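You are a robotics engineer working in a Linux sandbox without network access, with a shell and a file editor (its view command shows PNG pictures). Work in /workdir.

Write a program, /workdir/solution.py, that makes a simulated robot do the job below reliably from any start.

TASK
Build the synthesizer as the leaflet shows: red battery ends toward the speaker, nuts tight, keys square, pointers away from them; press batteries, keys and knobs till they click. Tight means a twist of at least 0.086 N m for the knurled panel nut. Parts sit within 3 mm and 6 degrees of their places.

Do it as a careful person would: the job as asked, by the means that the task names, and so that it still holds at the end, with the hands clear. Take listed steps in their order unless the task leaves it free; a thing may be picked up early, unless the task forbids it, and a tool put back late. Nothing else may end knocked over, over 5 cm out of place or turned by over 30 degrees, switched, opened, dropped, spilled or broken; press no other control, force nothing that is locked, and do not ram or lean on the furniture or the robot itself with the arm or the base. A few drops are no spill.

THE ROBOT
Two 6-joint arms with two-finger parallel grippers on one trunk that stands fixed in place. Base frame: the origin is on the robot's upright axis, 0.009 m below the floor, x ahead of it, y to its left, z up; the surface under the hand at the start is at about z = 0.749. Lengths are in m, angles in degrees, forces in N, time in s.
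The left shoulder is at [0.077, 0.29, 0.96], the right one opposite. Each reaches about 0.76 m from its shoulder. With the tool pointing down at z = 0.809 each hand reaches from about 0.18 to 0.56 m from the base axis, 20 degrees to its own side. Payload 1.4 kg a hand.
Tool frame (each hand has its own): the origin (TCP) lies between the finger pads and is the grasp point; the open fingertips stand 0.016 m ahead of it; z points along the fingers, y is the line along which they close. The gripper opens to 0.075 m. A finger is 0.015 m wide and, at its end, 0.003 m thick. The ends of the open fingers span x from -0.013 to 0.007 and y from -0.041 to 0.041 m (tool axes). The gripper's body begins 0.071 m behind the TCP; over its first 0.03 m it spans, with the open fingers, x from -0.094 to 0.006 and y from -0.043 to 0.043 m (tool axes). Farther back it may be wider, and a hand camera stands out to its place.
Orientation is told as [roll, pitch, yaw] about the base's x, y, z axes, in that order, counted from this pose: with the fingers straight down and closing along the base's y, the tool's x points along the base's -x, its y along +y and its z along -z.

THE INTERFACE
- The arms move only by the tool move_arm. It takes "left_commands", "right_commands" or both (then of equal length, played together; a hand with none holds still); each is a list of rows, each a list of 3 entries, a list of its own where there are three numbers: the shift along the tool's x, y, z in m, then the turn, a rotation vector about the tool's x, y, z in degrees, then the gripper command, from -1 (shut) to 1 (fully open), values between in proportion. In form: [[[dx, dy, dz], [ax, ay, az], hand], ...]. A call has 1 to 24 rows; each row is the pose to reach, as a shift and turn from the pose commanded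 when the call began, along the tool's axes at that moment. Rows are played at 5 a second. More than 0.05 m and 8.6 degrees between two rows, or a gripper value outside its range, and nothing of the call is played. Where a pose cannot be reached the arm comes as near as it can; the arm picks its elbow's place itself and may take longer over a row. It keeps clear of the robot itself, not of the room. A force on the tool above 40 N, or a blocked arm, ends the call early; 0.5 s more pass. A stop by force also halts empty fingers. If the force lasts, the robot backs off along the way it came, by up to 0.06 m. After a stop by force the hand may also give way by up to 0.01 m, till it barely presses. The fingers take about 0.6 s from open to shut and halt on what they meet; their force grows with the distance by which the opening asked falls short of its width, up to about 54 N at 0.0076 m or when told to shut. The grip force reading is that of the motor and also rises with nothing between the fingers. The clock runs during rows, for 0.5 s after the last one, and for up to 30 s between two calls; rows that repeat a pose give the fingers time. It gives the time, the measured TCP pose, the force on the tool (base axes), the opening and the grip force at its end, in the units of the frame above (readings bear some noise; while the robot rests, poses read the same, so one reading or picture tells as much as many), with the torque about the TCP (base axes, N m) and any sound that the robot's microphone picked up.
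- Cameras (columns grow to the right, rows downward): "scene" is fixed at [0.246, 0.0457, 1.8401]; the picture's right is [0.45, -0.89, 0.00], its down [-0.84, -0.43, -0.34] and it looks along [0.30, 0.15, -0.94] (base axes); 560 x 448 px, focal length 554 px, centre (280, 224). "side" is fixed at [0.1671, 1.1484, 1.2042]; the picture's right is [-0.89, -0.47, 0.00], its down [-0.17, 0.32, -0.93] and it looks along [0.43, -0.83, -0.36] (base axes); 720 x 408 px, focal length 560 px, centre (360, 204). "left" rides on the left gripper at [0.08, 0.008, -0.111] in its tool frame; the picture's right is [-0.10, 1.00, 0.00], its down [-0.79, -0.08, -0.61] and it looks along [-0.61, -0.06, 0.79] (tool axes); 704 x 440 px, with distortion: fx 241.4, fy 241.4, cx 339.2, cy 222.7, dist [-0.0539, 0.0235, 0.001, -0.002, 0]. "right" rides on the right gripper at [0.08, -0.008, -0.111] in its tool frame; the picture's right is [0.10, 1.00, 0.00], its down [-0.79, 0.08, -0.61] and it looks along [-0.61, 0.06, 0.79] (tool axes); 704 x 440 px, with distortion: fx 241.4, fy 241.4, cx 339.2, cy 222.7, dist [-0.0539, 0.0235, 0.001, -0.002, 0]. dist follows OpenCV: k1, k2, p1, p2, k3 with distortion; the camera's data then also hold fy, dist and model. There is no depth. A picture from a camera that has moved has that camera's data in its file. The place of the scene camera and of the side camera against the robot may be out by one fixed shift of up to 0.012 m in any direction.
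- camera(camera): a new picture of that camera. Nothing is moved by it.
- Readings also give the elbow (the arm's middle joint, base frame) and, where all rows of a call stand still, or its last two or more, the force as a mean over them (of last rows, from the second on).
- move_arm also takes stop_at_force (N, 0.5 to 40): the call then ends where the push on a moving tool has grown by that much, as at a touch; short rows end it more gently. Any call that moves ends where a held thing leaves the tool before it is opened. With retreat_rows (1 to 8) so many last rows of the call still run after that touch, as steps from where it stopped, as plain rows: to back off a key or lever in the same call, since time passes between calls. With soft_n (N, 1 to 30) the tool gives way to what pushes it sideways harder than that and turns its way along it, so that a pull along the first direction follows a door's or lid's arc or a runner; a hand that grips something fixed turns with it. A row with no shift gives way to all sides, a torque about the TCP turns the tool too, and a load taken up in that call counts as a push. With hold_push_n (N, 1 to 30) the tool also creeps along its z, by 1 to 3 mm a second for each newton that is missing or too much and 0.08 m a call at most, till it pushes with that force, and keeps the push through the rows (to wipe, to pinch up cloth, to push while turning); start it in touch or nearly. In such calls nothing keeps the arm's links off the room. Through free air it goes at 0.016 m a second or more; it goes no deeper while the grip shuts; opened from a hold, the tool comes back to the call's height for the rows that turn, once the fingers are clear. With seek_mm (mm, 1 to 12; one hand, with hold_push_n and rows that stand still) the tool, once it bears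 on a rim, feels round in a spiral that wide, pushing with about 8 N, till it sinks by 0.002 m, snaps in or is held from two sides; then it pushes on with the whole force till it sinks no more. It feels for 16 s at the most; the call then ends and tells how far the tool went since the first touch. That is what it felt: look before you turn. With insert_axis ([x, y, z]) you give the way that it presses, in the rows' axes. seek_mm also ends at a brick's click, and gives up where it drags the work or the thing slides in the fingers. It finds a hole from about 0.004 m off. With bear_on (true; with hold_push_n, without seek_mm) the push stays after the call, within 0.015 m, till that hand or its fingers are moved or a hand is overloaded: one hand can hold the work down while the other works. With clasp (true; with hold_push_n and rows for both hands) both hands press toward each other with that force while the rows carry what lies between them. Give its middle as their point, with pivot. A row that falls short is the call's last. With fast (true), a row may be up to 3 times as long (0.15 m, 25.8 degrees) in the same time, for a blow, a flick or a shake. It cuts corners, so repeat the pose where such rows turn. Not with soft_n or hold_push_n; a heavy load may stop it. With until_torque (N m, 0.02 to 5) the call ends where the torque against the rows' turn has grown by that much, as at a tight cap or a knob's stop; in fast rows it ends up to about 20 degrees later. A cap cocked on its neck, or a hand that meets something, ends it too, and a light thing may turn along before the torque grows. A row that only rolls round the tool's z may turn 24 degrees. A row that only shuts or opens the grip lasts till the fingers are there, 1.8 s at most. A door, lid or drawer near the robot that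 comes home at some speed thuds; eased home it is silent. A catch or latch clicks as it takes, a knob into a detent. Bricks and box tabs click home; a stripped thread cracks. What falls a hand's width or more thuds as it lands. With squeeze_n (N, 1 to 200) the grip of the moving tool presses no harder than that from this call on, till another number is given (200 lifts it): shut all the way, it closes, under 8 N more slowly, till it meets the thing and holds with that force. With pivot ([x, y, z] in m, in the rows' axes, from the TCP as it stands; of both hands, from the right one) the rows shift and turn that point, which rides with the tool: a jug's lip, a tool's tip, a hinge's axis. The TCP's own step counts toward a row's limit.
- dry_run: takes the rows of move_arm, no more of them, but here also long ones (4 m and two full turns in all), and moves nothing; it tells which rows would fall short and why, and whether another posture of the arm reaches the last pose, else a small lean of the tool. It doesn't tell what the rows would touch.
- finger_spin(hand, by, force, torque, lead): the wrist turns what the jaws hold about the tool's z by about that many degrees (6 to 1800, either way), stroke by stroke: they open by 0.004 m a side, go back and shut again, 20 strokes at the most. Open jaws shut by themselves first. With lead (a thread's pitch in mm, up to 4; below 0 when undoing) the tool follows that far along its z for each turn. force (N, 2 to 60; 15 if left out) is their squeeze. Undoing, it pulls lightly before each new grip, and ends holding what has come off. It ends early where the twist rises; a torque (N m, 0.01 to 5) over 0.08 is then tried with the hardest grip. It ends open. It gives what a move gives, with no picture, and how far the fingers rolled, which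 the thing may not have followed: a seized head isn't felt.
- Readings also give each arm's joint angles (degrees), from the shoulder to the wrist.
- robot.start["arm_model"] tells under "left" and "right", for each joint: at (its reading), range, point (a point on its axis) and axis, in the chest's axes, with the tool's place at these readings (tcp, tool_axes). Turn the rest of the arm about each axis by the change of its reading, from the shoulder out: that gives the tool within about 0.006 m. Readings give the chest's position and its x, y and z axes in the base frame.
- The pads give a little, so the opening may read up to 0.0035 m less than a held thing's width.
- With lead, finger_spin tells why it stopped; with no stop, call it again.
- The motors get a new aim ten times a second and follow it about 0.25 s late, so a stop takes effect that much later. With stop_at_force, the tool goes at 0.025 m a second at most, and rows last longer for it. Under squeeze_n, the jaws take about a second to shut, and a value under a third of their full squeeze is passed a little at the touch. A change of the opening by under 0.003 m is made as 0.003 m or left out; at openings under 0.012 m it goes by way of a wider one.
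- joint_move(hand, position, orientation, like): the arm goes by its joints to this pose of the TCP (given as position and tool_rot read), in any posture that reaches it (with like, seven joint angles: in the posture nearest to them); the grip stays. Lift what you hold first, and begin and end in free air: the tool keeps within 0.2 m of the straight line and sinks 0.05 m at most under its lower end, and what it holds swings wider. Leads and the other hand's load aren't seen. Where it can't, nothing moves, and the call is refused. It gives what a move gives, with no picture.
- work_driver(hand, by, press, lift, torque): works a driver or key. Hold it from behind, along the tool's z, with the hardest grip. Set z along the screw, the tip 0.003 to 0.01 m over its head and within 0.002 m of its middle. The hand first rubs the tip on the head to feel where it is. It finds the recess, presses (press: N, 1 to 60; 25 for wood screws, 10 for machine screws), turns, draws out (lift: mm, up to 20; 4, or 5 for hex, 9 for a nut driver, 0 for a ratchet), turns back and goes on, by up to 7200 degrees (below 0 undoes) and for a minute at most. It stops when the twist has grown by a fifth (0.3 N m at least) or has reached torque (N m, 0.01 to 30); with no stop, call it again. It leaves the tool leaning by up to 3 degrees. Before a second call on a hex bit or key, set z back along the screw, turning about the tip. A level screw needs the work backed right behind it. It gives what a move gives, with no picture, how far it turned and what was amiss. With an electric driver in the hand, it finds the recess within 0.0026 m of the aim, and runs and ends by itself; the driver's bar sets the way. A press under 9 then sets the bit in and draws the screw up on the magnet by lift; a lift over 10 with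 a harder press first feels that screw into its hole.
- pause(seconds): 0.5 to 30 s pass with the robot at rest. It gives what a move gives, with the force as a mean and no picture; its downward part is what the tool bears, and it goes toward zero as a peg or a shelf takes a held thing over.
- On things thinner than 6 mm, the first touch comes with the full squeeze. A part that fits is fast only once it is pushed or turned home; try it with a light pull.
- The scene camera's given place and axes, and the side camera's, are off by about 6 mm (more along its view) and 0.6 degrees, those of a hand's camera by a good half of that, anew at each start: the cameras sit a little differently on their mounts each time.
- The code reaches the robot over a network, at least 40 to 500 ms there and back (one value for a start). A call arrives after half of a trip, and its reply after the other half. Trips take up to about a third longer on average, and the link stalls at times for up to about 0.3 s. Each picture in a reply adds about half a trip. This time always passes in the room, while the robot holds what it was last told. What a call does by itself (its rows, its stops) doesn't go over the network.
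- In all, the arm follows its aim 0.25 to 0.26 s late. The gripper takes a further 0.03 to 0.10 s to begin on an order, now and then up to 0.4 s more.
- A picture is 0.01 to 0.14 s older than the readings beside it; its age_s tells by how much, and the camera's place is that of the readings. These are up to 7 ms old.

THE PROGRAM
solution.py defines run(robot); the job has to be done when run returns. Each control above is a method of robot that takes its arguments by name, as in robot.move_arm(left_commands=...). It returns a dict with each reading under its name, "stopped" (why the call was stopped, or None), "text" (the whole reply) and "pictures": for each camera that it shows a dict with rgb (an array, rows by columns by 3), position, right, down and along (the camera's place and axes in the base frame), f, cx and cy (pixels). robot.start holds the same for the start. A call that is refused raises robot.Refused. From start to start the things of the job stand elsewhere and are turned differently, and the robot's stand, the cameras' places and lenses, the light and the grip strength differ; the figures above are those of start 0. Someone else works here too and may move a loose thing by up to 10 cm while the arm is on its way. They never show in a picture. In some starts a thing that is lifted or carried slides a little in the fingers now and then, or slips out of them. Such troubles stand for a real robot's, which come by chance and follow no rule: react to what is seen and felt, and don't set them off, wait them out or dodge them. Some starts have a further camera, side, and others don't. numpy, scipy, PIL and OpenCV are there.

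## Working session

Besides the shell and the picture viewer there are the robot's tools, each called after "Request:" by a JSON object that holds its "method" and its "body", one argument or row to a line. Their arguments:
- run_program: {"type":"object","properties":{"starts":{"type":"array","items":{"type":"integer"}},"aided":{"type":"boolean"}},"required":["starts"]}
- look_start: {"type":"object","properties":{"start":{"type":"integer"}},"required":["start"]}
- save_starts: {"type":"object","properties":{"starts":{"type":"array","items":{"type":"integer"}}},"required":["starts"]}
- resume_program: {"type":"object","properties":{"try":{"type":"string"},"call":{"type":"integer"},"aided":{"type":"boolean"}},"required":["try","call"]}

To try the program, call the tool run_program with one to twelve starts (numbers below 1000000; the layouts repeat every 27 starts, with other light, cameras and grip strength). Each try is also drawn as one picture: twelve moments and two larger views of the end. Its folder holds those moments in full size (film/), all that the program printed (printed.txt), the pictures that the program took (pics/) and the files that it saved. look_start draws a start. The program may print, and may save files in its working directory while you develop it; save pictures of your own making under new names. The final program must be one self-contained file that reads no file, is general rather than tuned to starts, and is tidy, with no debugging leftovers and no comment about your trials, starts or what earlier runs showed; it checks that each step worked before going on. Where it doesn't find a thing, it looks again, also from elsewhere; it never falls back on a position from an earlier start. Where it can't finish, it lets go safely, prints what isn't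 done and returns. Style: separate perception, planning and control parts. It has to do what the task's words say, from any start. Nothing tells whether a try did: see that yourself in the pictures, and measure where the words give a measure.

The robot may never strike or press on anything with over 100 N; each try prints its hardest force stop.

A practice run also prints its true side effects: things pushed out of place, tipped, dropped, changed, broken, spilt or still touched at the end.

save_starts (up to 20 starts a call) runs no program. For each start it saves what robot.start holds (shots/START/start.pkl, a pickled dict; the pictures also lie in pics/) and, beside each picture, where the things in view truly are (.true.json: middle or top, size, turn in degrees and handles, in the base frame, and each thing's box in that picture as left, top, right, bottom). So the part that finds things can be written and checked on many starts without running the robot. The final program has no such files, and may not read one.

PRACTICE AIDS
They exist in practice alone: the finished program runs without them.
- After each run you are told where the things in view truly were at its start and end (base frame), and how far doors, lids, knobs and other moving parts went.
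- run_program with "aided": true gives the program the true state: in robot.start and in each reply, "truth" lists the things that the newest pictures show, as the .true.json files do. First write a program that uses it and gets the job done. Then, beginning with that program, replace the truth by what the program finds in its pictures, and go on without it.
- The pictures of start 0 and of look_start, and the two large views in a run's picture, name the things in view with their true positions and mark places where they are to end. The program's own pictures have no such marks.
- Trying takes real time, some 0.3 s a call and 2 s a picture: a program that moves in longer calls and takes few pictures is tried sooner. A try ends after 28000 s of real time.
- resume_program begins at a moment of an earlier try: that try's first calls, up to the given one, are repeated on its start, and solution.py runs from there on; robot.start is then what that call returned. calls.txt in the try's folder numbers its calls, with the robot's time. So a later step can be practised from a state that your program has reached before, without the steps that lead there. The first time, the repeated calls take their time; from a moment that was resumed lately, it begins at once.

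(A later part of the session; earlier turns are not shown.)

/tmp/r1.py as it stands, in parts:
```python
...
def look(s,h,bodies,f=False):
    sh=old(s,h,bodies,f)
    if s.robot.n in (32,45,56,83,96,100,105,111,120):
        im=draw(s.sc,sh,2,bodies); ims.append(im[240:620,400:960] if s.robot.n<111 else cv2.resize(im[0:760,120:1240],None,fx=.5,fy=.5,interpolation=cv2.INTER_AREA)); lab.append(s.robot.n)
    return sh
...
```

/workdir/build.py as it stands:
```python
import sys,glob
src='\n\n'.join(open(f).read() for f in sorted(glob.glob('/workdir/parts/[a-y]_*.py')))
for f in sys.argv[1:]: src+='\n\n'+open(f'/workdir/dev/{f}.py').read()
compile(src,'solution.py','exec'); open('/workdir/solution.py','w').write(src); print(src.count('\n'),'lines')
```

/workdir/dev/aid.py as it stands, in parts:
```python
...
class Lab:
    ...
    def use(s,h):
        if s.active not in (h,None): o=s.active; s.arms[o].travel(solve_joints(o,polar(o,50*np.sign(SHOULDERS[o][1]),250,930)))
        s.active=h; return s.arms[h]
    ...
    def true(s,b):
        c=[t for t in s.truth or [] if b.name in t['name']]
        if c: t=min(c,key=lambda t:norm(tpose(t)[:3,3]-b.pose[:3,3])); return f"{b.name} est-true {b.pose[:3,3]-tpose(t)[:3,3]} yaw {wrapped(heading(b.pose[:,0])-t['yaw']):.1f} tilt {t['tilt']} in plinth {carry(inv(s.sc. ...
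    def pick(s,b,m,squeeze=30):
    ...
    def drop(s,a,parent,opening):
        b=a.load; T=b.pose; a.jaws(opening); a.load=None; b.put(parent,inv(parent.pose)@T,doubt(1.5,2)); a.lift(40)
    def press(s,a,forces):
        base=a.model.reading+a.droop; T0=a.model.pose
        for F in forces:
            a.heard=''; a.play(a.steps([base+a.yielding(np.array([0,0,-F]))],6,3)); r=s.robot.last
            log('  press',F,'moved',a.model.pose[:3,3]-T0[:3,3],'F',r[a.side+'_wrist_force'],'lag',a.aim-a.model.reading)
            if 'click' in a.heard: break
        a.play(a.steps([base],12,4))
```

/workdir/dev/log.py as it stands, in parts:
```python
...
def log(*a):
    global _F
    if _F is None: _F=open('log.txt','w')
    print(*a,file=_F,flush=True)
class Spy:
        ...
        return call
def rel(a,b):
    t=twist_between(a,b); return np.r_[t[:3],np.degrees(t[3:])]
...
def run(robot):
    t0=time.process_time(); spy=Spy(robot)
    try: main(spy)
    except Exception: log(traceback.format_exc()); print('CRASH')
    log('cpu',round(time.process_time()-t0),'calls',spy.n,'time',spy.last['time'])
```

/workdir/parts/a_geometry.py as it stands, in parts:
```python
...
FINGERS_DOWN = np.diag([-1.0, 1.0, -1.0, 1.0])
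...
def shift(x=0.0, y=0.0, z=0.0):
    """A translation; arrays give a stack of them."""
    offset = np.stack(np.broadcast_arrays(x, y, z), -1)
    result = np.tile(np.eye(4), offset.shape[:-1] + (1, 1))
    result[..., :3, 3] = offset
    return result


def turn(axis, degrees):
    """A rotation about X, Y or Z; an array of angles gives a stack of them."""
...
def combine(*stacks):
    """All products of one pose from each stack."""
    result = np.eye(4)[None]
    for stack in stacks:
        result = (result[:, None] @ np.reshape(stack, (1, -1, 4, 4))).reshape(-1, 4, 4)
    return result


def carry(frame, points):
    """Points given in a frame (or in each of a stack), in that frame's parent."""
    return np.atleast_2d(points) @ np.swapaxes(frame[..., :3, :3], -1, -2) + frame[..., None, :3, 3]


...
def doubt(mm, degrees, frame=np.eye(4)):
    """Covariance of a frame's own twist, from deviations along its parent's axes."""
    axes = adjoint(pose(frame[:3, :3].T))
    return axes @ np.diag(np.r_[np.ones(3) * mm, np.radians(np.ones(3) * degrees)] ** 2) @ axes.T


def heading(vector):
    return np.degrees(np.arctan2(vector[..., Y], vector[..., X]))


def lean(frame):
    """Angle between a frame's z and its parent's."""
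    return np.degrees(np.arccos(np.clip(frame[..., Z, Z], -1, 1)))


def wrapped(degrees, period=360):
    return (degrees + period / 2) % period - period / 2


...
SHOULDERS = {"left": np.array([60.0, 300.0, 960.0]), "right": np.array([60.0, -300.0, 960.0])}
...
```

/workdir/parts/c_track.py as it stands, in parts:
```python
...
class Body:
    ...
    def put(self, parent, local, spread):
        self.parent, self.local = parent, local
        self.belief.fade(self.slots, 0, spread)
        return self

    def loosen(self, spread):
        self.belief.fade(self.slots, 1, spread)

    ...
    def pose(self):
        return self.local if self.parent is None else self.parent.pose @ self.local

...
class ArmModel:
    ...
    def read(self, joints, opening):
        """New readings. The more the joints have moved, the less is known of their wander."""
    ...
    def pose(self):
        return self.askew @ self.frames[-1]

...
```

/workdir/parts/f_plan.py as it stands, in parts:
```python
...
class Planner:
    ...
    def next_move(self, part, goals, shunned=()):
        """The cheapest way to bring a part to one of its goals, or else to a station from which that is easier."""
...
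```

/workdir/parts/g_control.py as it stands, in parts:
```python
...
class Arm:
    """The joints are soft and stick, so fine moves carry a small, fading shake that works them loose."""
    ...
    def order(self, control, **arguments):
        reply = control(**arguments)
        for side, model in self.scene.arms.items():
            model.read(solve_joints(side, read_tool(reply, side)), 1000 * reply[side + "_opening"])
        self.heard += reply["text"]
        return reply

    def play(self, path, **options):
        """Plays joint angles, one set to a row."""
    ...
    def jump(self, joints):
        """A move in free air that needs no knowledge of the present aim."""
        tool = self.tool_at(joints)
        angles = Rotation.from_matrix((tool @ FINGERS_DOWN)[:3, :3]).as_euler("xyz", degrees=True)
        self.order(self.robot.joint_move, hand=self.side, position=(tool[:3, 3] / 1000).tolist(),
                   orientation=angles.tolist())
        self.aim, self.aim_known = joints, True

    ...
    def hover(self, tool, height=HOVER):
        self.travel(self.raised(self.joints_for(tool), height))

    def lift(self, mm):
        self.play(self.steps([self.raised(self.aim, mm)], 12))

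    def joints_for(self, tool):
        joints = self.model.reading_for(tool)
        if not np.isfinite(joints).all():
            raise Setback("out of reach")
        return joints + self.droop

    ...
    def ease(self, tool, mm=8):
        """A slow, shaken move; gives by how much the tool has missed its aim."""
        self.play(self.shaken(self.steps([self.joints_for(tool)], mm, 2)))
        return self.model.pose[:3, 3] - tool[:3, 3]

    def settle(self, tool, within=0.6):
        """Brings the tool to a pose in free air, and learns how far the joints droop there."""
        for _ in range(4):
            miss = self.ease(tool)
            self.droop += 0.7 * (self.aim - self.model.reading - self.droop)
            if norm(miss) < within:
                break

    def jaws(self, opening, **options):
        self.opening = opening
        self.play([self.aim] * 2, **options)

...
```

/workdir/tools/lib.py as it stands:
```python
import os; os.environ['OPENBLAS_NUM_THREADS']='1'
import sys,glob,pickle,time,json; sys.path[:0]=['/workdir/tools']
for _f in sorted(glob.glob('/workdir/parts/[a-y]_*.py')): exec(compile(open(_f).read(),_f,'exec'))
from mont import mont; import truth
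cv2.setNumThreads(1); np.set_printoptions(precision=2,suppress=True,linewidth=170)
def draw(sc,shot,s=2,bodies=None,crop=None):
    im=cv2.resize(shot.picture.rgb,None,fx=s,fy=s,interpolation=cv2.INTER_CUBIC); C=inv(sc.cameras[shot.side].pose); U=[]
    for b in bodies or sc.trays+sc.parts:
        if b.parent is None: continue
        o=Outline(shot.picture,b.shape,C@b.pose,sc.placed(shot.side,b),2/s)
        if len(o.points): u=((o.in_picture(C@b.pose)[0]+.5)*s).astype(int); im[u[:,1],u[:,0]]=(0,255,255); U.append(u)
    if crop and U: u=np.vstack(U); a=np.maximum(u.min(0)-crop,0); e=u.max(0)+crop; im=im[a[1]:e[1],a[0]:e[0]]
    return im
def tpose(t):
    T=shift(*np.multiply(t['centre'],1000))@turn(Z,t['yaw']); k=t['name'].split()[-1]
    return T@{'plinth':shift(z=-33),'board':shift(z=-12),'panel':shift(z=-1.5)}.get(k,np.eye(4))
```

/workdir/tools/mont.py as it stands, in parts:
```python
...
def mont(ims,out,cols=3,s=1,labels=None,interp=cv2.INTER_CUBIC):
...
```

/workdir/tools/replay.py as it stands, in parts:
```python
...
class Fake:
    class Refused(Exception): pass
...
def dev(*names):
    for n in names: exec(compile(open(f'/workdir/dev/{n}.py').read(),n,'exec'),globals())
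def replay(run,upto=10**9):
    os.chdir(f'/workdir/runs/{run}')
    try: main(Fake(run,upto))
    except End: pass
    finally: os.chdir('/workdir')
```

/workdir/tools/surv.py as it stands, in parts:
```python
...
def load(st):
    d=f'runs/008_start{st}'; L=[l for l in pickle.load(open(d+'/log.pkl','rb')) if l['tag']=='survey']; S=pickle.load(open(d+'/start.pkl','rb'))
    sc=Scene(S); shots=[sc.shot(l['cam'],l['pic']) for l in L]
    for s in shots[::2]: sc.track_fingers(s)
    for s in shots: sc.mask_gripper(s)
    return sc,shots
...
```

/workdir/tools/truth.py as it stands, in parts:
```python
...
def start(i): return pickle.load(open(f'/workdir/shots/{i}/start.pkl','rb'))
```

View /workdir/v/a.png

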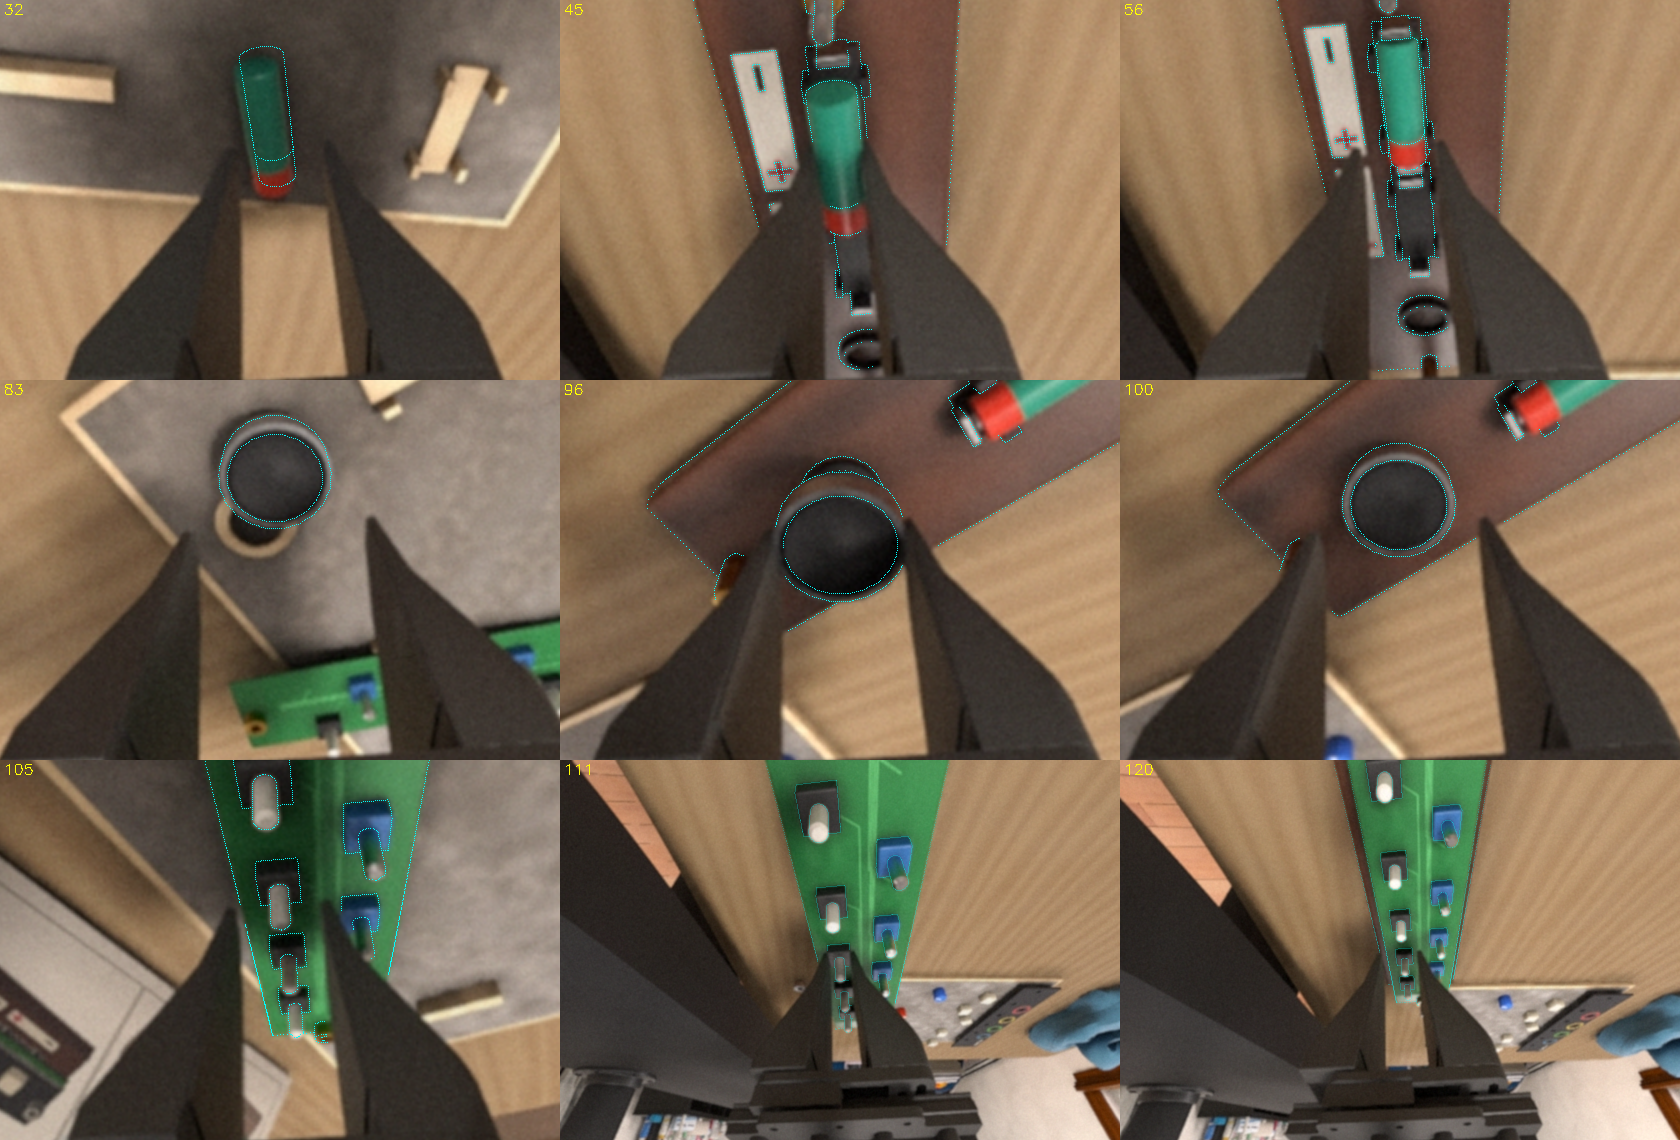

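```bash
cd /workdir && python - <<'EOF'
p='dev/log.py'; s=open(p).read()
s=s.replace('''def rel(a,b)''','''class Hybrid:
    def __init__(s,robot):
        st=os.getcwd().split('start')[-1].split('_')[0]
        run,n=[l.split() for l in open('/workdir/resume.txt') if l.split()[0].split('start')[-1].split('_')[0]==st][-1]
        f=open(f'/workdir/runs/{run}/replies.pkl','rb'); s.start=pickle.load(f); s.R=[pickle.load(f) for _ in range(int(n))]; s.robot=robot; s.Refused=robot.Refused; s.last=s.start
    def __getattr__(s,name):
        def call(**kw):
            while name=='camera' and s.R and s.R[0][0]!='camera': s.R.pop(0)
            if not s.R: return getattr(s.robot,name)(**kw)
            if name!='camera' and s.R[0][0]=='camera': return s.last
            r=s.R.pop(0)[2]
            if not s.R: log('=== LIVE')
            if isinstance(r,str): raise s.Refused(r)
            if name!='camera': s.last=r
            return {**r,'pictures':{c:{**p,'rgb':cv2.imdecode(p['rgb'],1)} for c,p in r['pictures'].items()}}
        return call
def rel(a,b)''').replace("spy=Spy(robot)","spy=Spy(Hybrid(robot) if robot.start['time']>0 else robot)")
open(p,'w').write(s)
EOF
cp dev/e1.py dev/e2.py; cat >> dev/e2.py <<'EOF'
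    RO=turn(Z,np.arange(0,360,15)); B=sc.board
    for b,seat,sym in [(sc.panel,shift(z=53),np.eye(4)),(sc.knobs[0],shift(-60,13,63),np.eye(4)),(sc.keys[0],shift(0,-14,62),RO[::6]),(sc.nuts[0],shift(118,0,62),RO)]:
      for k in range(3):
        m=pl.next_move(b,combine(P.pose@shift(z=2),seat,sym)); log('MOVE',b.name,m.cost,m.side,m.final,180-lean(m.grasp.grips))
        b.loosen(doubt((2,2,0),(0,0,3)))
        try: a=L.pick(b,m,200)
        except Setback as e: log(e); a=L.arms[m.side]; a.jaws(m.grasp.opening); continue
        if not m.final:
            a.hover(m.goal@inv(b.local)); a.ease(m.goal@inv(b.local)); L.drop(a,sc.table,m.grasp.opening); L.look(a.side,[b]); continue
        goal=inv(P.pose@shift(z=2))@m.goal; up=22; st=[P,B,sc.panel] if b is not sc.panel else [P,B]
        if b is sc.panel: a.hover(P.pose@goal@shift(y=60)@inv(b.local),up+25); L.look(a.side,st+[b])
        a.hover(P.pose@goal@inv(b.local),up+25); L.look(a.side,st+[b]); log('in hand',rel(inv(m.grasp.grips),b.local),L.true(b))
        a.settle(shift(z=up)@P.pose@goal@inv(b.local)); L.look(a.side,st+[b]); log('in hand',rel(inv(m.grasp.grips),b.local),'above',rel(P.pose@goal,b.pose))
        a.ease(shift(z=-3)@P.pose@goal@inv(b.local),2); log('down',rel(P.pose@goal,b.pose))
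        if b.kind in('key','knob'): L.look(a.side,st+[b]); log(L.true(b)); L.press(a,[5,10,15,20,25,30])
        L.drop(a,P,m.grasp.opening-4); P.loosen(doubt((1,1,0),(0,0,.5))); L.look(a.side,st+[b]); log('result',rel(goal,b.local),L.true(b)); break
    a=L.use('left'); c=b.pose[:3,3]; T=shift(*c+[0,0,12.5])@turn(Z,heading(c-SHOULDERS['left']))@FINGERS_DOWN; a.opening=27
    a.hover(T); L.look(a.side,st+[b]); a.settle(T); log(robot.last['time'],a.model.reading)
    for k in range(4):
        r=a.order(robot.finger_spin,hand='left',by=720,force=15,torque=.15,lead=.7); log(rel(T,a.model.pose),a.model.opening); L.look(a.side,st+[b]); log(L.true(b),L.true(P))
    a.aim=a.model.reading; a.lift(60)
EOF
python build.py log aid e2; printf "009_start5 121\n009_start24 125\n" > resume.txt
```

```text
1297 lines
```

Request:
{"method": "resume_program", "body": {
  "try": "009_start5",
  "call": 121,
  "aided": true
}}

```text
start 5: the program ran to its end; ended at 306 s after 11 calls; force stops 0; side effects: sy panel is still touched; picture: runs/010_start5/film.png
truly, at the start (base frame, m): synthesizer plinth middle [0.311, 0.236, 0.777], turned 20.0 degrees; speaker middle [0.414, 0.422, 0.762], turned -48.0 degrees; circuit board middle [0.572, 0.429, 0.772], turned 61.0 degrees; front panel middle [0.542, -0.109, 0.763], turned -96.0 degrees; battery middle [0.494, 0.569, 0.759], turned 96.0 degrees; battery middle [0.321, 0.488, 0.751], turned 4.0 degrees; knurled panel nut middle [0.361, -0.11, 0.758], turned -97.0 degrees; knurled panel nut middle [0.208, 0.036, 0.75], turned 173.0 degrees; key cap middle [0.49, -0.015, 0.758], turned 158.0 degrees; key cap middle [0.467, -0.052, 0.758], turned -96.0 degrees; key cap middle [0.486, -0.096, 0.758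], turned -150.0 degrees; key cap middle [0.458, -0.151, 0.758], turned -96.0 degrees; key cap middle [0.454, -0.211, 0.758], turned -20.0 degrees; red knob middle [0.361, -0.053, 0.76], turned -61.0 degrees; yellow knob middle [0.324, -0.117, 0.76], turned -35.0 degrees; green knob middle [0.392, -0.21, 0.76], turned -173.0 degrees
truly, at the end (base frame, m): synthesizer plinth middle [0.289, 0.201, 0.777], turned -90.0 degrees; speaker middle [0.289, 0.134, 0.772], turned -44.0 degrees; circuit board middle [0.289, 0.201, 0.798], turned -90.0 degrees; front panel middle [0.537, -0.11, 0.785], turned -96.0 degrees; battery middle [0.289, 0.271, 0.773], turned -90.0 degrees; battery middle [0.289, 0.209, 0.773], turned -90.0 degrees; knurled panel nut middle [0.361, -0.11, 0.758], turned -97.0 degrees; knurled panel nut middle [0.208, 0.036, 0.75], turned 173.0 degrees; key cap middle [0.49, -0.015, 0.758], turned 158.0 degrees; key cap middle [0.467, -0.052, 0.758], turned -96.0 degrees; key cap middle [0.486, -0.096, 0.758], turned -150.0 degrees; key cap middle [0.458, -0.151, 0.758], turned -96.0 degrees; key cap middle [0.454, -0.211, 0.758], turned -20.0 degrees; red knob middle [0.361, -0.053, 0.76], turned -61.0 degrees; yellow knob middle [0.324, -0.117, 0.76], turned -35.0 degrees; green knob middle [0.392, -0.21, 0.76], turned -173.0 degrees
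CRASH
```

```bash
cd /workdir; d=$(ls -d runs/010*); echo $d; sed -n '/LIVE/,$p' $d/log.txt | cut -c1-330
```

```text
runs/010_start5
=== LIVE
MOVE front panel 1.2614116067510563 right True 14.999999999999972
   look 124 panel 0.70
front panel est-true [-3.33  1.9   1.92] yaw 0.6 tilt 0 in plinth [312.7  252.82  14.67]
   look 129 panel 0.78
pick front panel miss [-1.16  0.61 -2.3 ] opening 57.2 droop [ 0.   -0.07 -0.29  0.25 -0.12  0.  ]
 lifted opening 57.2
Traceback (most recent call last):
  File "solution.py", line 1200, in run
    try: main(spy)
         ~~~~^^^^^
  File "solution.py", line 1287, in main
    if b is sc.panel: a.hover(P.pose@goal@shift(y=60)@inv(b.local),up+25); L.look(a.side,st+[b])
                      ~~~~~~~^^^^^^^^^^^^^^^^^^^^^^^^^^^^^^^^^^^^^^^^^^^^
  File "solution.py", line 1113, in hover
    self.travel(self.raised(self.joints_for(tool), height))
                            ~~~~~~~~~~~~~~~^^^^^^
  File "solution.py", line 1121, in joints_for
    raise Setback("out of reach")
<run_path>.Setback: out of reach

cpu 5 calls 132 time 305.5
```

```bash
cd /workdir && sed -i 's/shift(y=60)/shift(y=-50)/' dev/e2.py && python build.py log aid e2
```

```text
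1297 lines
```

Request:
{"method": "resume_program", "body": {
  "try": "009_start5",
  "call": 121,
  "aided": true
}}

```text
start 5: the program ran to its end; ended at 814 s after 114 calls; force stops 0; side effects: none; picture: runs/011_start5/film.png
truly, at the start (base frame, m): synthesizer plinth middle [0.311, 0.236, 0.777], turned 20.0 degrees; speaker middle [0.414, 0.422, 0.762], turned -48.0 degrees; circuit board middle [0.572, 0.429, 0.772], turned 61.0 degrees; front panel middle [0.542, -0.109, 0.763], turned -96.0 degrees; battery middle [0.494, 0.569, 0.759], turned 96.0 degrees; battery middle [0.321, 0.488, 0.751], turned 4.0 degrees; knurled panel nut middle [0.361, -0.11, 0.758], turned -97.0 degrees; knurled panel nut middle [0.208, 0.036, 0.75], turned 173.0 degrees; key cap middle [0.49, -0.015, 0.758], turned 158.0 degrees; key cap middle [0.467, -0.052, 0.758], turned -96.0 degrees; key cap middle [0.486, -0.096, 0.758], turned -150.0 degrees; key cap middle [0.458, -0.151, 0.758], turned -96.0 degrees; key cap middle [0.454, -0.211, 0.758], turned -20.0 degrees; red knob middle [0.361, -0.053, 0.76], turned -61.0 degrees; yellow knob middle [0.324, -0.117, 0.76], turned -35.0 degrees; green knob middle [0.392, -0.21, 0.76], turned -173.0 degrees
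truly, at the end (base frame, m): synthesizer plinth middle [0.301, 0.199, 0.777], turned -84.0 degrees; circuit board middle [0.301, 0.199, 0.798], turned -84.0 degrees; front panel middle [0.3, 0.199, 0.797], turned -84.0 degrees; knurled panel nut middle [0.314, 0.081, 0.806], turned -112.0 degrees; knurled panel nut middle [0.208, 0.036, 0.75], turned 173.0 degrees; key cap middle [0.287, 0.198, 0.807], turned 95.0 degrees; key cap middle [0.467, -0.052, 0.758], turned -96.0 degrees; key cap middle [0.486, -0.096, 0.758], turned -150.0 degrees; key cap middle [0.458, -0.151, 0.758], turned -96.0 degrees; key cap middle [0.454, -0.211, 0.758], turned -20.0 degrees; red knob middle [0.308, 0.26, 0.807], turned -84.0 degrees; yellow knob middle [0.324, -0.117, 0.76], turned -35.0 degrees; green knob middle [0.392, -0.21, 0.76], turned -173.0 degrees; blue knob middle [0.41, 0.006, 0.76], turned 69.0 degrees; parts board middle [0.445, -0.1, 0.753], turned -96.0 degrees
```

```bash
cd /workdir; d=$(ls -d runs/011*); echo $d; sed -n '/LIVE/,$p' $d/log.txt | cut -c1-330 | tail -n +7
```

```text
runs/011_start5
 lifted opening 57.2
   look 134 plinth 0.00 board 0.55 panel 0.77
   look 136 plinth 0.00 board 0.00 panel 0.79
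in hand [ 0.53  0.18  3.56 -0.48 -0.32 -0.33] front panel est-true [ 0.45 -0.74  4.75] yaw 0.1 tilt 1 in plinth [-1.5  -0.5  98.18]
   look 141 plinth 0.00 board 0.00 panel 0.80
in hand [ 0.56  0.18  3.64 -0.48 -0.14 -0.32] above [-1.37  0.6  27.48 -0.07  0.78  0.01]
down [ 0.68  0.11  1.68  0.13  0.18 -0.14]
   look 145 plinth 0.85 board 0.78 panel 0.79
result [ 0.39  0.89  1.9  -0.6  -0.74 -0.  ] front panel est-true [-1.42 -0.5   4.89] yaw 0.1 tilt 0 in plinth [-0.26  2.16 49.47]
MOVE red knob 0.31916337052062915 left True 0.0
   look 149 knob 0.75
red knob est-true [0.62 1.72 2.01] yaw 0.5 tilt 0 in plinth [254.75  72.83  14.  ]
   look 154 knob 0.70
pick red knob miss [ 1.12 -0.54 -0.42] opening 17.0 droop [-0.09 -0.09 -0.14 -0.09 -0.09 -0.12]
 lifted opening 17.0
   look 159 plinth 0.53 board 0.60 panel 0.65 knob 0.75
in hand [ 0.3   0.94  0.02  5.89 -0.09 -0.08] red knob est-true [ 1.44  0.29 -0.84] yaw 0.7 tilt 0 in plinth [-57.6   13.08 109.26]
   look 163 plinth 0.54 board 0.62 panel 0.66 knob 0.75
in hand [ 0.33  0.93 -0.12  5.42 -0.24 -0.16] above [ 0.21 -0.27 22.17 -0.51 -0.46 -0.07]
down [ 0.24  3.33 -1.35  0.63 -0.1  -0.1 ]
   look 165 plinth 0.55 board 0.00 panel 0.49 knob 0.77
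red knob est-true [ 1.03  0.43 -1.07] yaw 0.1 tilt 5 in plinth [-59.48  14.91  62.47]
  press 5 moved [ 2.1  -0.41 -0.46] F [-0.1, -0.1, 4.0] lag [-0.    0.77  0.44 -1.43 -0.19 -0.01]
  press 10 moved [ 2.95  0.13 -1.62] F [-0.6, 0.8, 7.2] lag [-0.15  1.39  0.94 -2.73 -0.42 -0.04]
  press 15 moved [ 3.08  0.23 -2.14] F [-0.8, 0.8, 11.6] lag [-0.11  2.21  1.34 -4.15 -0.55  0.01]
  # 169 move_arm 388.2  ['heard: snap']
  press 20 moved [ 2.62 -0.28 -3.15] F [2.4, 0.2, 16.9] lag [ 0.07  2.86  1.76 -5.62 -0.68  0.08]
  press 25 moved [ 2.92  0.75 -3.87] F [2.0, 0.4, 22.3] lag [-0.17  3.54  2.23 -7.18 -0.89 -0.06]
  press 30 moved [ 2.95  0.25 -4.39] F [-0.5, 0.9, 24.0] lag [-0.05  4.36  2.6  -8.61 -1.09 -0.03]
   look 175 plinth 0.51 board 0.49 panel 0.63 knob 0.57
result [ 0.01  1.1  -1.35  1.47 -0.61  1.05] red knob est-true [ 0.02  0.47 -0.01] yaw 1.3 tilt 0 in plinth [-59.6   14.17  61.73]
MOVE key 0.9609899507396034 left True 0.0
   look 177 key 0.64
key est-true [0.48 1.3  1.27] yaw 0.3 tilt 0 in plinth [217.17 201.96  12.98]
   look 179 key 0.68
pick key miss [1.78 0.7  3.64] opening 17.3 droop [-0.04 -0.2   0.17 -0.3  -0.   -0.07]
 lifted opening 17.3
   look 184 plinth 0.00 board 0.59 panel 0.58 key 0.66
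in hand [ 0.09  0.28 -3.32  0.44 -0.46  0.26] key est-true [0.4  1.1  1.46] yaw 0.4 tilt 1 in plinth [  2.26 -16.92 108.06]
   look 188 plinth 0.46 board 0.56 panel 0.58 key 0.00
in hand [ 0.1   0.27 -3.31  0.44 -0.48  0.26] above [ 0.45  0.28 22.32 -0.07  0.2   0.28]
down [-0.22 -0.27  1.37 -0.25  0.23 -0.19]
   look 190 plinth 0.45 board 0.00 panel 0.48 key 0.55
key est-true [0.08 0.47 0.73] yaw 0.6 tilt 0 in plinth [  0.19 -14.12  63.03]
  press 5 moved [0.21 0.17 0.41] F [0.7, -0.2, 4.6] lag [-0.11  0.7   0.71 -1.21 -0.45  0.09]
  press 10 moved [ 0.25  0.87 -1.11] F [1.5, -0.5, 7.3] lag [-0.27  1.4   0.98 -1.63 -0.95  0.16]
  press 15 moved [-0.21  0.56 -2.2 ] F [-0.4, 1.2, 11.2] lag [-0.08  2.03  1.44 -2.26 -1.39  0.09]
  press 20 moved [-0.03  1.11 -2.4 ] F [-1.5, 0.9, 14.9] lag [-0.22  2.78  1.99 -3.13 -1.89  0.07]
  press 25 moved [ 0.08  1.59 -2.9 ] F [0.2, -0.1, 20.6] lag [-0.27  3.47  2.55 -3.95 -2.32  0.05]
  press 30 moved [-0.5   1.88 -3.5 ] F [0.7, -1.1, 24.6] lag [-0.27  4.26  2.92 -4.74 -2.69  0.37]
   look 200 plinth 0.00 board 0.60 panel 0.61 key 0.85
result [ 0.08 -0.03  3.86  0.31 -5.02  1.23] key est-true [-0.62 -1.04  4.36] yaw 1.4 tilt 0 in plinth [ -1.27 -13.29  62.03]
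MOVE nut 0.49561569441379394 right True 0.0
   look 203 nut 0.00
nut est-true [0.   0.   0.97] yaw 0.0 tilt 0 in plinth [311.    70.72  13.03]
   look 205 nut 0.45
pick nut miss [ 0.52  0.53 -0.94] opening 14.9 droop [ 0.03 -0.1   0.03 -0.23 -0.04  0.  ]
 lifted opening 14.9
   look 210 plinth 0.50 board 0.56 panel 0.63 nut 0.71
in hand [-0.   -0.07  0.12 -0.33  0.08  0.07] nut est-true [2.08 0.33 0.43] yaw 10.5 tilt 1 in plinth [118.11   0.02 112.68]
   look 215 plinth 0.55 board 0.55 panel 0.62 nut 0.72
in hand [-0.06 -0.01 -0.07 -0.82  0.24  0.15] above [-1.82 -0.41 22.05 -0.46  0.53  0.27]
down [ 0.04 -0.47  1.74 -0.07  0.11  0.11]
   look 219 plinth 0.52 board 0.54 panel 0.63 nut 0.72
result [-0.21  0.93  2.35  0.97  1.01  0.23] nut est-true [ 2.48  0.25 -0.83] yaw 8.8 tilt 0 in plinth [118.49  -1.56  65.88]
   look 222 plinth 0.56 board 0.00 panel 0.00 nut 0.00
505.9 [-43.98  27.54 108.16  42.88   1.07  -1.18]
  # 227 finger_spin 580.2  ['fingers rolled: 640.0', 'strokes: 5']
[-8.75  7.85  2.52 -0.32  0.03 96.16] 75.1
   look 228 plinth 0.00 board 0.00 panel 0.00 nut 0.00
nut est-true [-11.14   2.3    1.31] yaw -92.1 tilt 0 in plinth [120.67  12.17  63.65] plinth est-true [-7.51  2.53  0.35] yaw -2.4 tilt 0 in plinth [ 2.61  7.48 -0.35]
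  # 229 finger_spin 677.7  ['fingers rolled: 453.0', 'strokes: 5']
[-13.88  11.9    2.87   0.79   0.07  12.29] 74.80000000000001
   look 230 plinth 0.00 board 0.00 panel 0.00 nut 0.00
nut est-true [-18.14   2.3    2.31] yaw 48.9 tilt 0 in plinth [120.75  19.17  62.65] plinth est-true [-10.51   2.53   0.35] yaw -4.4 tilt 0 in plinth [ 2.64 10.48 -0.35]
  # 231 finger_spin 745.7  ['fingers rolled: 183.0', 'strokes: 4']
[-22.88  12.11  -0.55   0.32  -0.52  14.29] 75.1
   look 232 plinth 0.00 board 0.00 panel 0.00 nut 0.00
nut est-true [-21.14   2.3    2.31] yaw -85.1 tilt 0 in plinth [120.78  22.17  62.65] plinth est-true [-12.51   3.53   0.35] yaw -5.4 tilt 0 in plinth [ 3.66 12.47 -0.35]
  # 233 finger_spin 811.1  ['fingers rolled: 440.0', 'strokes: 3']
[-18.76  14.46   2.1    0.31  -0.66  91.74] 75.1
   look 234 plinth 0.00 board 0.00 panel 0.00 nut 0.00
nut est-true [-24.14   3.3    3.31] yaw -7.1 tilt 0 in plinth [121.81  25.16  61.65] plinth est-true [-13.51   3.53   0.35] yaw -5.4 tilt 0 in plinth [ 3.68 13.47 -0.35]
cpu 9 calls 235 time 814.1
```

```bash
cd /workdir && head -3 runs/011_start5/calls.txt | cut -c1-200; grep -n -B2 -m1 finger_spin runs/011_start5/calls.txt | cut -c1-200; cat runs/011_start5/printed.txt | head; cat > /tmp/r1.py <<'EOF'
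exec(open('/workdir/tools/replay.py').read()); dev('log','aid','e2'); log=lambda *a:None
ims=[];lab=[]; old=Lab.look
def look(s,h,bodies,f=False):
    sh=old(s,h,bodies,f)
    if s.robot.n in (141,154,163,179,188,190,200,205,215,219,222,234):
        im=draw(s.sc,sh,3,bodies); ims.append(im[420:760,800:1240]); lab.append(s.robot.n)
    return sh
Lab.look=look; replay('011_start5'); mont(ims,'v/a.png',4,1,lab)
EOF
python /tmp/r1.py
```

```text
1 1.9 s joint_move
2 4.1 s joint_move
3 9.5 s move_arm
225-225 503.3 s move_arm
226-226 505.9 s move_arm
227:227 580.2 s finger_spin
```

View /workdir/v/a.png

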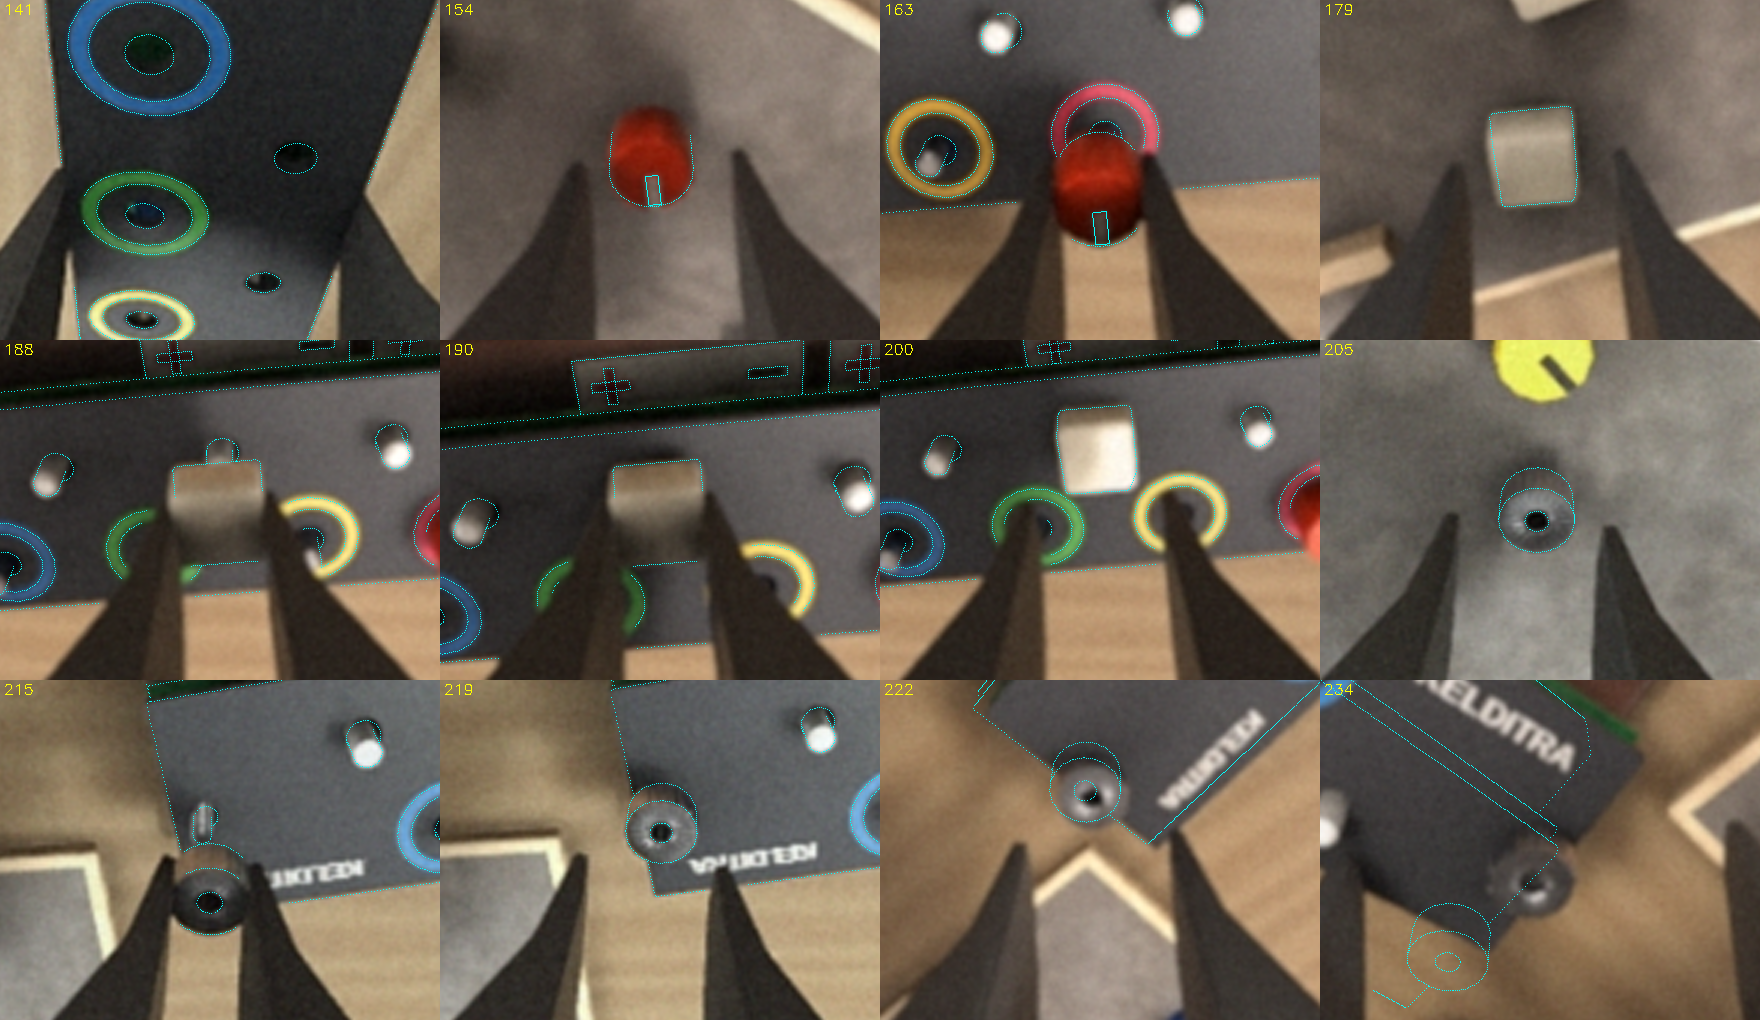

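```bash
cd /workdir && python - <<'EOF'
s=open('dev/e2.py').read()
s=s[:s.index("    for k in range(4):\n        r=a.order")]
s+='''    def spin_pose(z,yaw):
        c=carry(P.pose,[118,0,z])[0]; return shift(*c)@turn(Z,heading(c-SHOULDERS['left'])+yaw)@FINGERS_DOWN
    def at(): return carry(inv(P.pose),a.model.pose[:3,3])[0]
    def arc(z,y0,y1,step): return [a.joints_for(spin_pose(z,y)) for y in np.linspace(y0,y1,int(np.ceil(abs(y1-y0)/step))+1)[1:]]
    z=78.5; a.lift(22); P.loosen(doubt((2,2,0),(0,0,1))); L.look(a.side,st); a.play(arc(z+22,0,95,20))
    for k in range(16):
        P.loosen(doubt((2,2,0),(0,0,1))); b.put(P,shift(118,0,z-12.5),doubt((.3,.3,2),1)); L.look(a.side,st+[b]); log(k,'nut z',b.local[2,3].round(1),L.true(b)[-60:],L.true(P)[:45])
        a.settle(spin_pose(z,95),1); a.jaws(0,squeeze_n=20); w=a.model.opening; p0=at(); t0=robot.last['left_ft_torque'][2]
        path=np.array(arc(z-4,95,-95,8)); path=path+abs(Arm.FRICTION)*np.tanh(np.gradient(path,axis=0)/.15)*.8
        try: a.play(list(path),until_torque=.12); stop=0
        except Setback: stop=1; a.aim=a.model.reading
        r=robot.last; log('  w',w,'start',p0,t0,'end',at(),'F',r['left_wrist_force'],'T',r['left_ft_torque'],'lag',a.aim-a.model.reading,r['time'])
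        a.jaws(30); yaw=wrapped(heading(-a.model.pose[:,0])-heading(-spin_pose(z,0)[:,0])); z=max(z-.5,72.5)
        a.play(arc(z,yaw,95,8),fast=True)
        if stop and yaw>60: break
    a.settle(spin_pose(z,60),1); a.jaws(0,squeeze_n=200)
    for y in (59,58,57,56,54):
        a.play([a.joints_for(spin_pose(z-4,y))]); r=robot.last; log(y,'T',r['left_ft_torque'],'lag',a.aim-a.model.reading)
    a.jaws(30); r=a.order(robot.finger_spin,hand='left',by=60,force=15,torque=.15,lead=.7); a.aim=a.model.reading; a.opening=75
    a.lift(40); a.jump(a.aim); P.loosen(doubt((6,6,0),(0,0,3))); L.look(a.side,st); log(L.true(b),L.true(P))
    c=carry(P.pose,[0,-14,69.5+16])[0]; T=shift(*c)@turn(Z,heading(c-SHOULDERS['left']))@FINGERS_DOWN; a.opening=0
    a.hover(T,25); L.look(a.side,st); c=carry(P.pose,[0,-14,69.5+16])[0]; T[:3,3]=c; a.settle(shift(z=8)@T); log(a.ease(shift(z=-5)@T,2)); L.press(a,[10,20,30,34,38,41]); a.lift(30); L.look(a.side,st); log(L.true(sc.keys[0]))
'''
open('dev/e3.py','w').write(s)
EOF
python build.py log aid e3; echo "011_start5 226" > resume.txt
```

```text
1316 lines
```

Request:
{"method": "resume_program", "body": {
  "try": "011_start5",
  "call": 226,
  "aided": true
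}}

```text
start 5: the program ran to its end; ended at 517 s after 3 calls; force stops 0; side effects: none; picture: runs/012_start5/film.png
truly, at the start (base frame, m): synthesizer plinth middle [0.311, 0.236, 0.777], turned 20.0 degrees; speaker middle [0.414, 0.422, 0.762], turned -48.0 degrees; circuit board middle [0.572, 0.429, 0.772], turned 61.0 degrees; front panel middle [0.542, -0.109, 0.763], turned -96.0 degrees; battery middle [0.494, 0.569, 0.759], turned 96.0 degrees; battery middle [0.321, 0.488, 0.751], turned 4.0 degrees; knurled panel nut middle [0.361, -0.11, 0.758], turned -97.0 degrees; knurled panel nut middle [0.208, 0.036, 0.75], turned 173.0 degrees; key cap middle [0.49, -0.015, 0.758], turned 158.0 degrees; key cap middle [0.467, -0.052, 0.758], turned -96.0 degrees; key cap middle [0.486, -0.096, 0.758], turned -150.0 degrees; key cap middle [0.458, -0.151, 0.758], turned -96.0 degrees; key cap middle [0.454, -0.211, 0.758], turned -20.0 degrees; red knob middle [0.361, -0.053, 0.76], turned -61.0 degrees; yellow knob middle [0.324, -0.117, 0.76], turned -35.0 degrees; green knob middle [0.392, -0.21, 0.76], turned -173.0 degrees
truly, at the end (base frame, m): synthesizer plinth middle [0.289, 0.201, 0.777], turned -90.0 degrees; circuit board middle [0.29, 0.201, 0.798], turned -90.0 degrees; front panel middle [0.289, 0.202, 0.797], turned -90.0 degrees; knurled panel nut middle [0.289, 0.083, 0.81], turned -128.0 degrees; knurled panel nut middle [0.208, 0.036, 0.75], turned 173.0 degrees; key cap middle [0.276, 0.201, 0.807], turned 90.0 degrees; key cap middle [0.467, -0.052, 0.758], turned -96.0 degrees; key cap middle [0.486, -0.096, 0.758], turned -150.0 degrees; key cap middle [0.458, -0.151, 0.758], turned -96.0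 degrees; key cap middle [0.454, -0.211, 0.758], turned -20.0 degrees; red knob middle [0.302, 0.261, 0.807], turned -90.0 degrees; yellow knob middle [0.324, -0.117, 0.76], turned -35.0 degrees; green knob middle [0.392, -0.21, 0.76], turned -173.0 degrees; blue knob middle [0.41, 0.006, 0.76], turned 69.0 degrees; parts board middle [0.445, -0.1, 0.753], turned -96.0 degrees
CRASH
```

```bash
cd /workdir; d=$(ls -d runs/012*); echo $d; sed -n '/LIVE/,$p' $d/log.txt | cut -c1-260 | grep -v look
```

```text
runs/012_start5
=== LIVE
505.9 [-43.98  27.54 108.16  42.88   1.07  -1.18]
  # 229 move_arm REFUSED row 1 steps farther than a row can; nothing moved
Traceback (most recent call last):
  File "solution.py", line 1200, in run
    try: main(spy)
         ~~~~^^^^^
  File "solution.py", line 1299, in main
  File "solution.py", line 1064, in play
    reply = self.order(self.robot.move_arm, **{self.side + "_commands": rows}, **options)
  File "solution.py", line 1052, in order
    reply = control(**arguments)
  File "solution.py", line 1167, in call
    try: r=getattr(s.robot,name)(**kw)
           ~~~~~~~~~~~~~~~~~~~~~^^^^^^
  File "solution.py", line 1184, in call
    if not s.R: return getattr(s.robot,name)(**kw)
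                       ~~~~~~~~~~~~~~~~~~~~~^^^^^^
Refused: row 1 steps farther than a row can; nothing moved

cpu 8 calls 229 time 515.4
```

```bash
cd /workdir && sed -i 's/arc(z+22,0,95,20)/arc(z+22,0,95,8)/; s/path=np.array(arc(z-4,95,-95,8))/path=np.array(arc(z-4,95,-95,7.95))/; s/a.play(arc(z,yaw,95,8),fast=True)/a.play(arc(z,yaw,95,12),fast=True)/' dev/e3.py && python build.py log aid e3; cat resume.txt; ls runs | tail -3
```

```text
1316 lines
011_start5 226
010_start5
011_start5
012_start5
```

Request:
{"method": "resume_program", "body": {
  "try": "011_start5",
  "call": 226,
  "aided": true
}}

```text
start 5: the program ran to its end; ended at 832 s after 123 calls; force stops 0; side effects: none; picture: runs/013_start5/film.png
truly, at the start (base frame, m): synthesizer plinth middle [0.311, 0.236, 0.777], turned 20.0 degrees; speaker middle [0.414, 0.422, 0.762], turned -48.0 degrees; circuit board middle [0.572, 0.429, 0.772], turned 61.0 degrees; front panel middle [0.542, -0.109, 0.763], turned -96.0 degrees; battery middle [0.494, 0.569, 0.759], turned 96.0 degrees; battery middle [0.321, 0.488, 0.751], turned 4.0 degrees; knurled panel nut middle [0.361, -0.11, 0.758], turned -97.0 degrees; knurled panel nut middle [0.208, 0.036, 0.75], turned 173.0 degrees; key cap middle [0.49, -0.015, 0.758], turned 158.0 degrees; key cap middle [0.467, -0.052, 0.758], turned -96.0 degrees; key cap middle [0.486, -0.096, 0.758], turned -150.0 degrees; key cap middle [0.458, -0.151, 0.758], turned -96.0 degrees; key cap middle [0.454, -0.211, 0.758], turned -20.0 degrees; red knob middle [0.361, -0.053, 0.76], turned -61.0 degrees; yellow knob middle [0.324, -0.117, 0.76], turned -35.0 degrees; green knob middle [0.392, -0.21, 0.76], turned -173.0 degrees
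truly, at the end (base frame, m): synthesizer plinth middle [0.29, 0.201, 0.777], turned -89.0 degrees; circuit board middle [0.291, 0.201, 0.798], turned -89.0 degrees; front panel middle [0.291, 0.201, 0.797], turned -89.0 degrees; knurled panel nut middle [0.292, 0.083, 0.805], turned -179.0 degrees; knurled panel nut middle [0.208, 0.036, 0.75], turned 173.0 degrees; key cap middle [0.277, 0.201, 0.807], turned 90.0 degrees; key cap middle [0.467, -0.052, 0.758], turned -96.0 degrees; key cap middle [0.486, -0.096, 0.758], turned -150.0 degrees; key cap middle [0.458, -0.151, 0.758], turned -96.0 degrees; key cap middle [0.454, -0.211, 0.758], turned -20.0 degrees; red knob middle [0.303, 0.262, 0.807], turned -89.0 degrees; yellow knob middle [0.324, -0.117, 0.76], turned -35.0 degrees; green knob middle [0.392, -0.21, 0.76], turned -173.0 degrees; blue knob middle [0.41, 0.006, 0.76], turned 69.0 degrees; parts board middle [0.445, -0.1, 0.753], turned -96.0 degrees; parts board middle [0.502, 0.479, 0.754], turned -98.0 degrees
```

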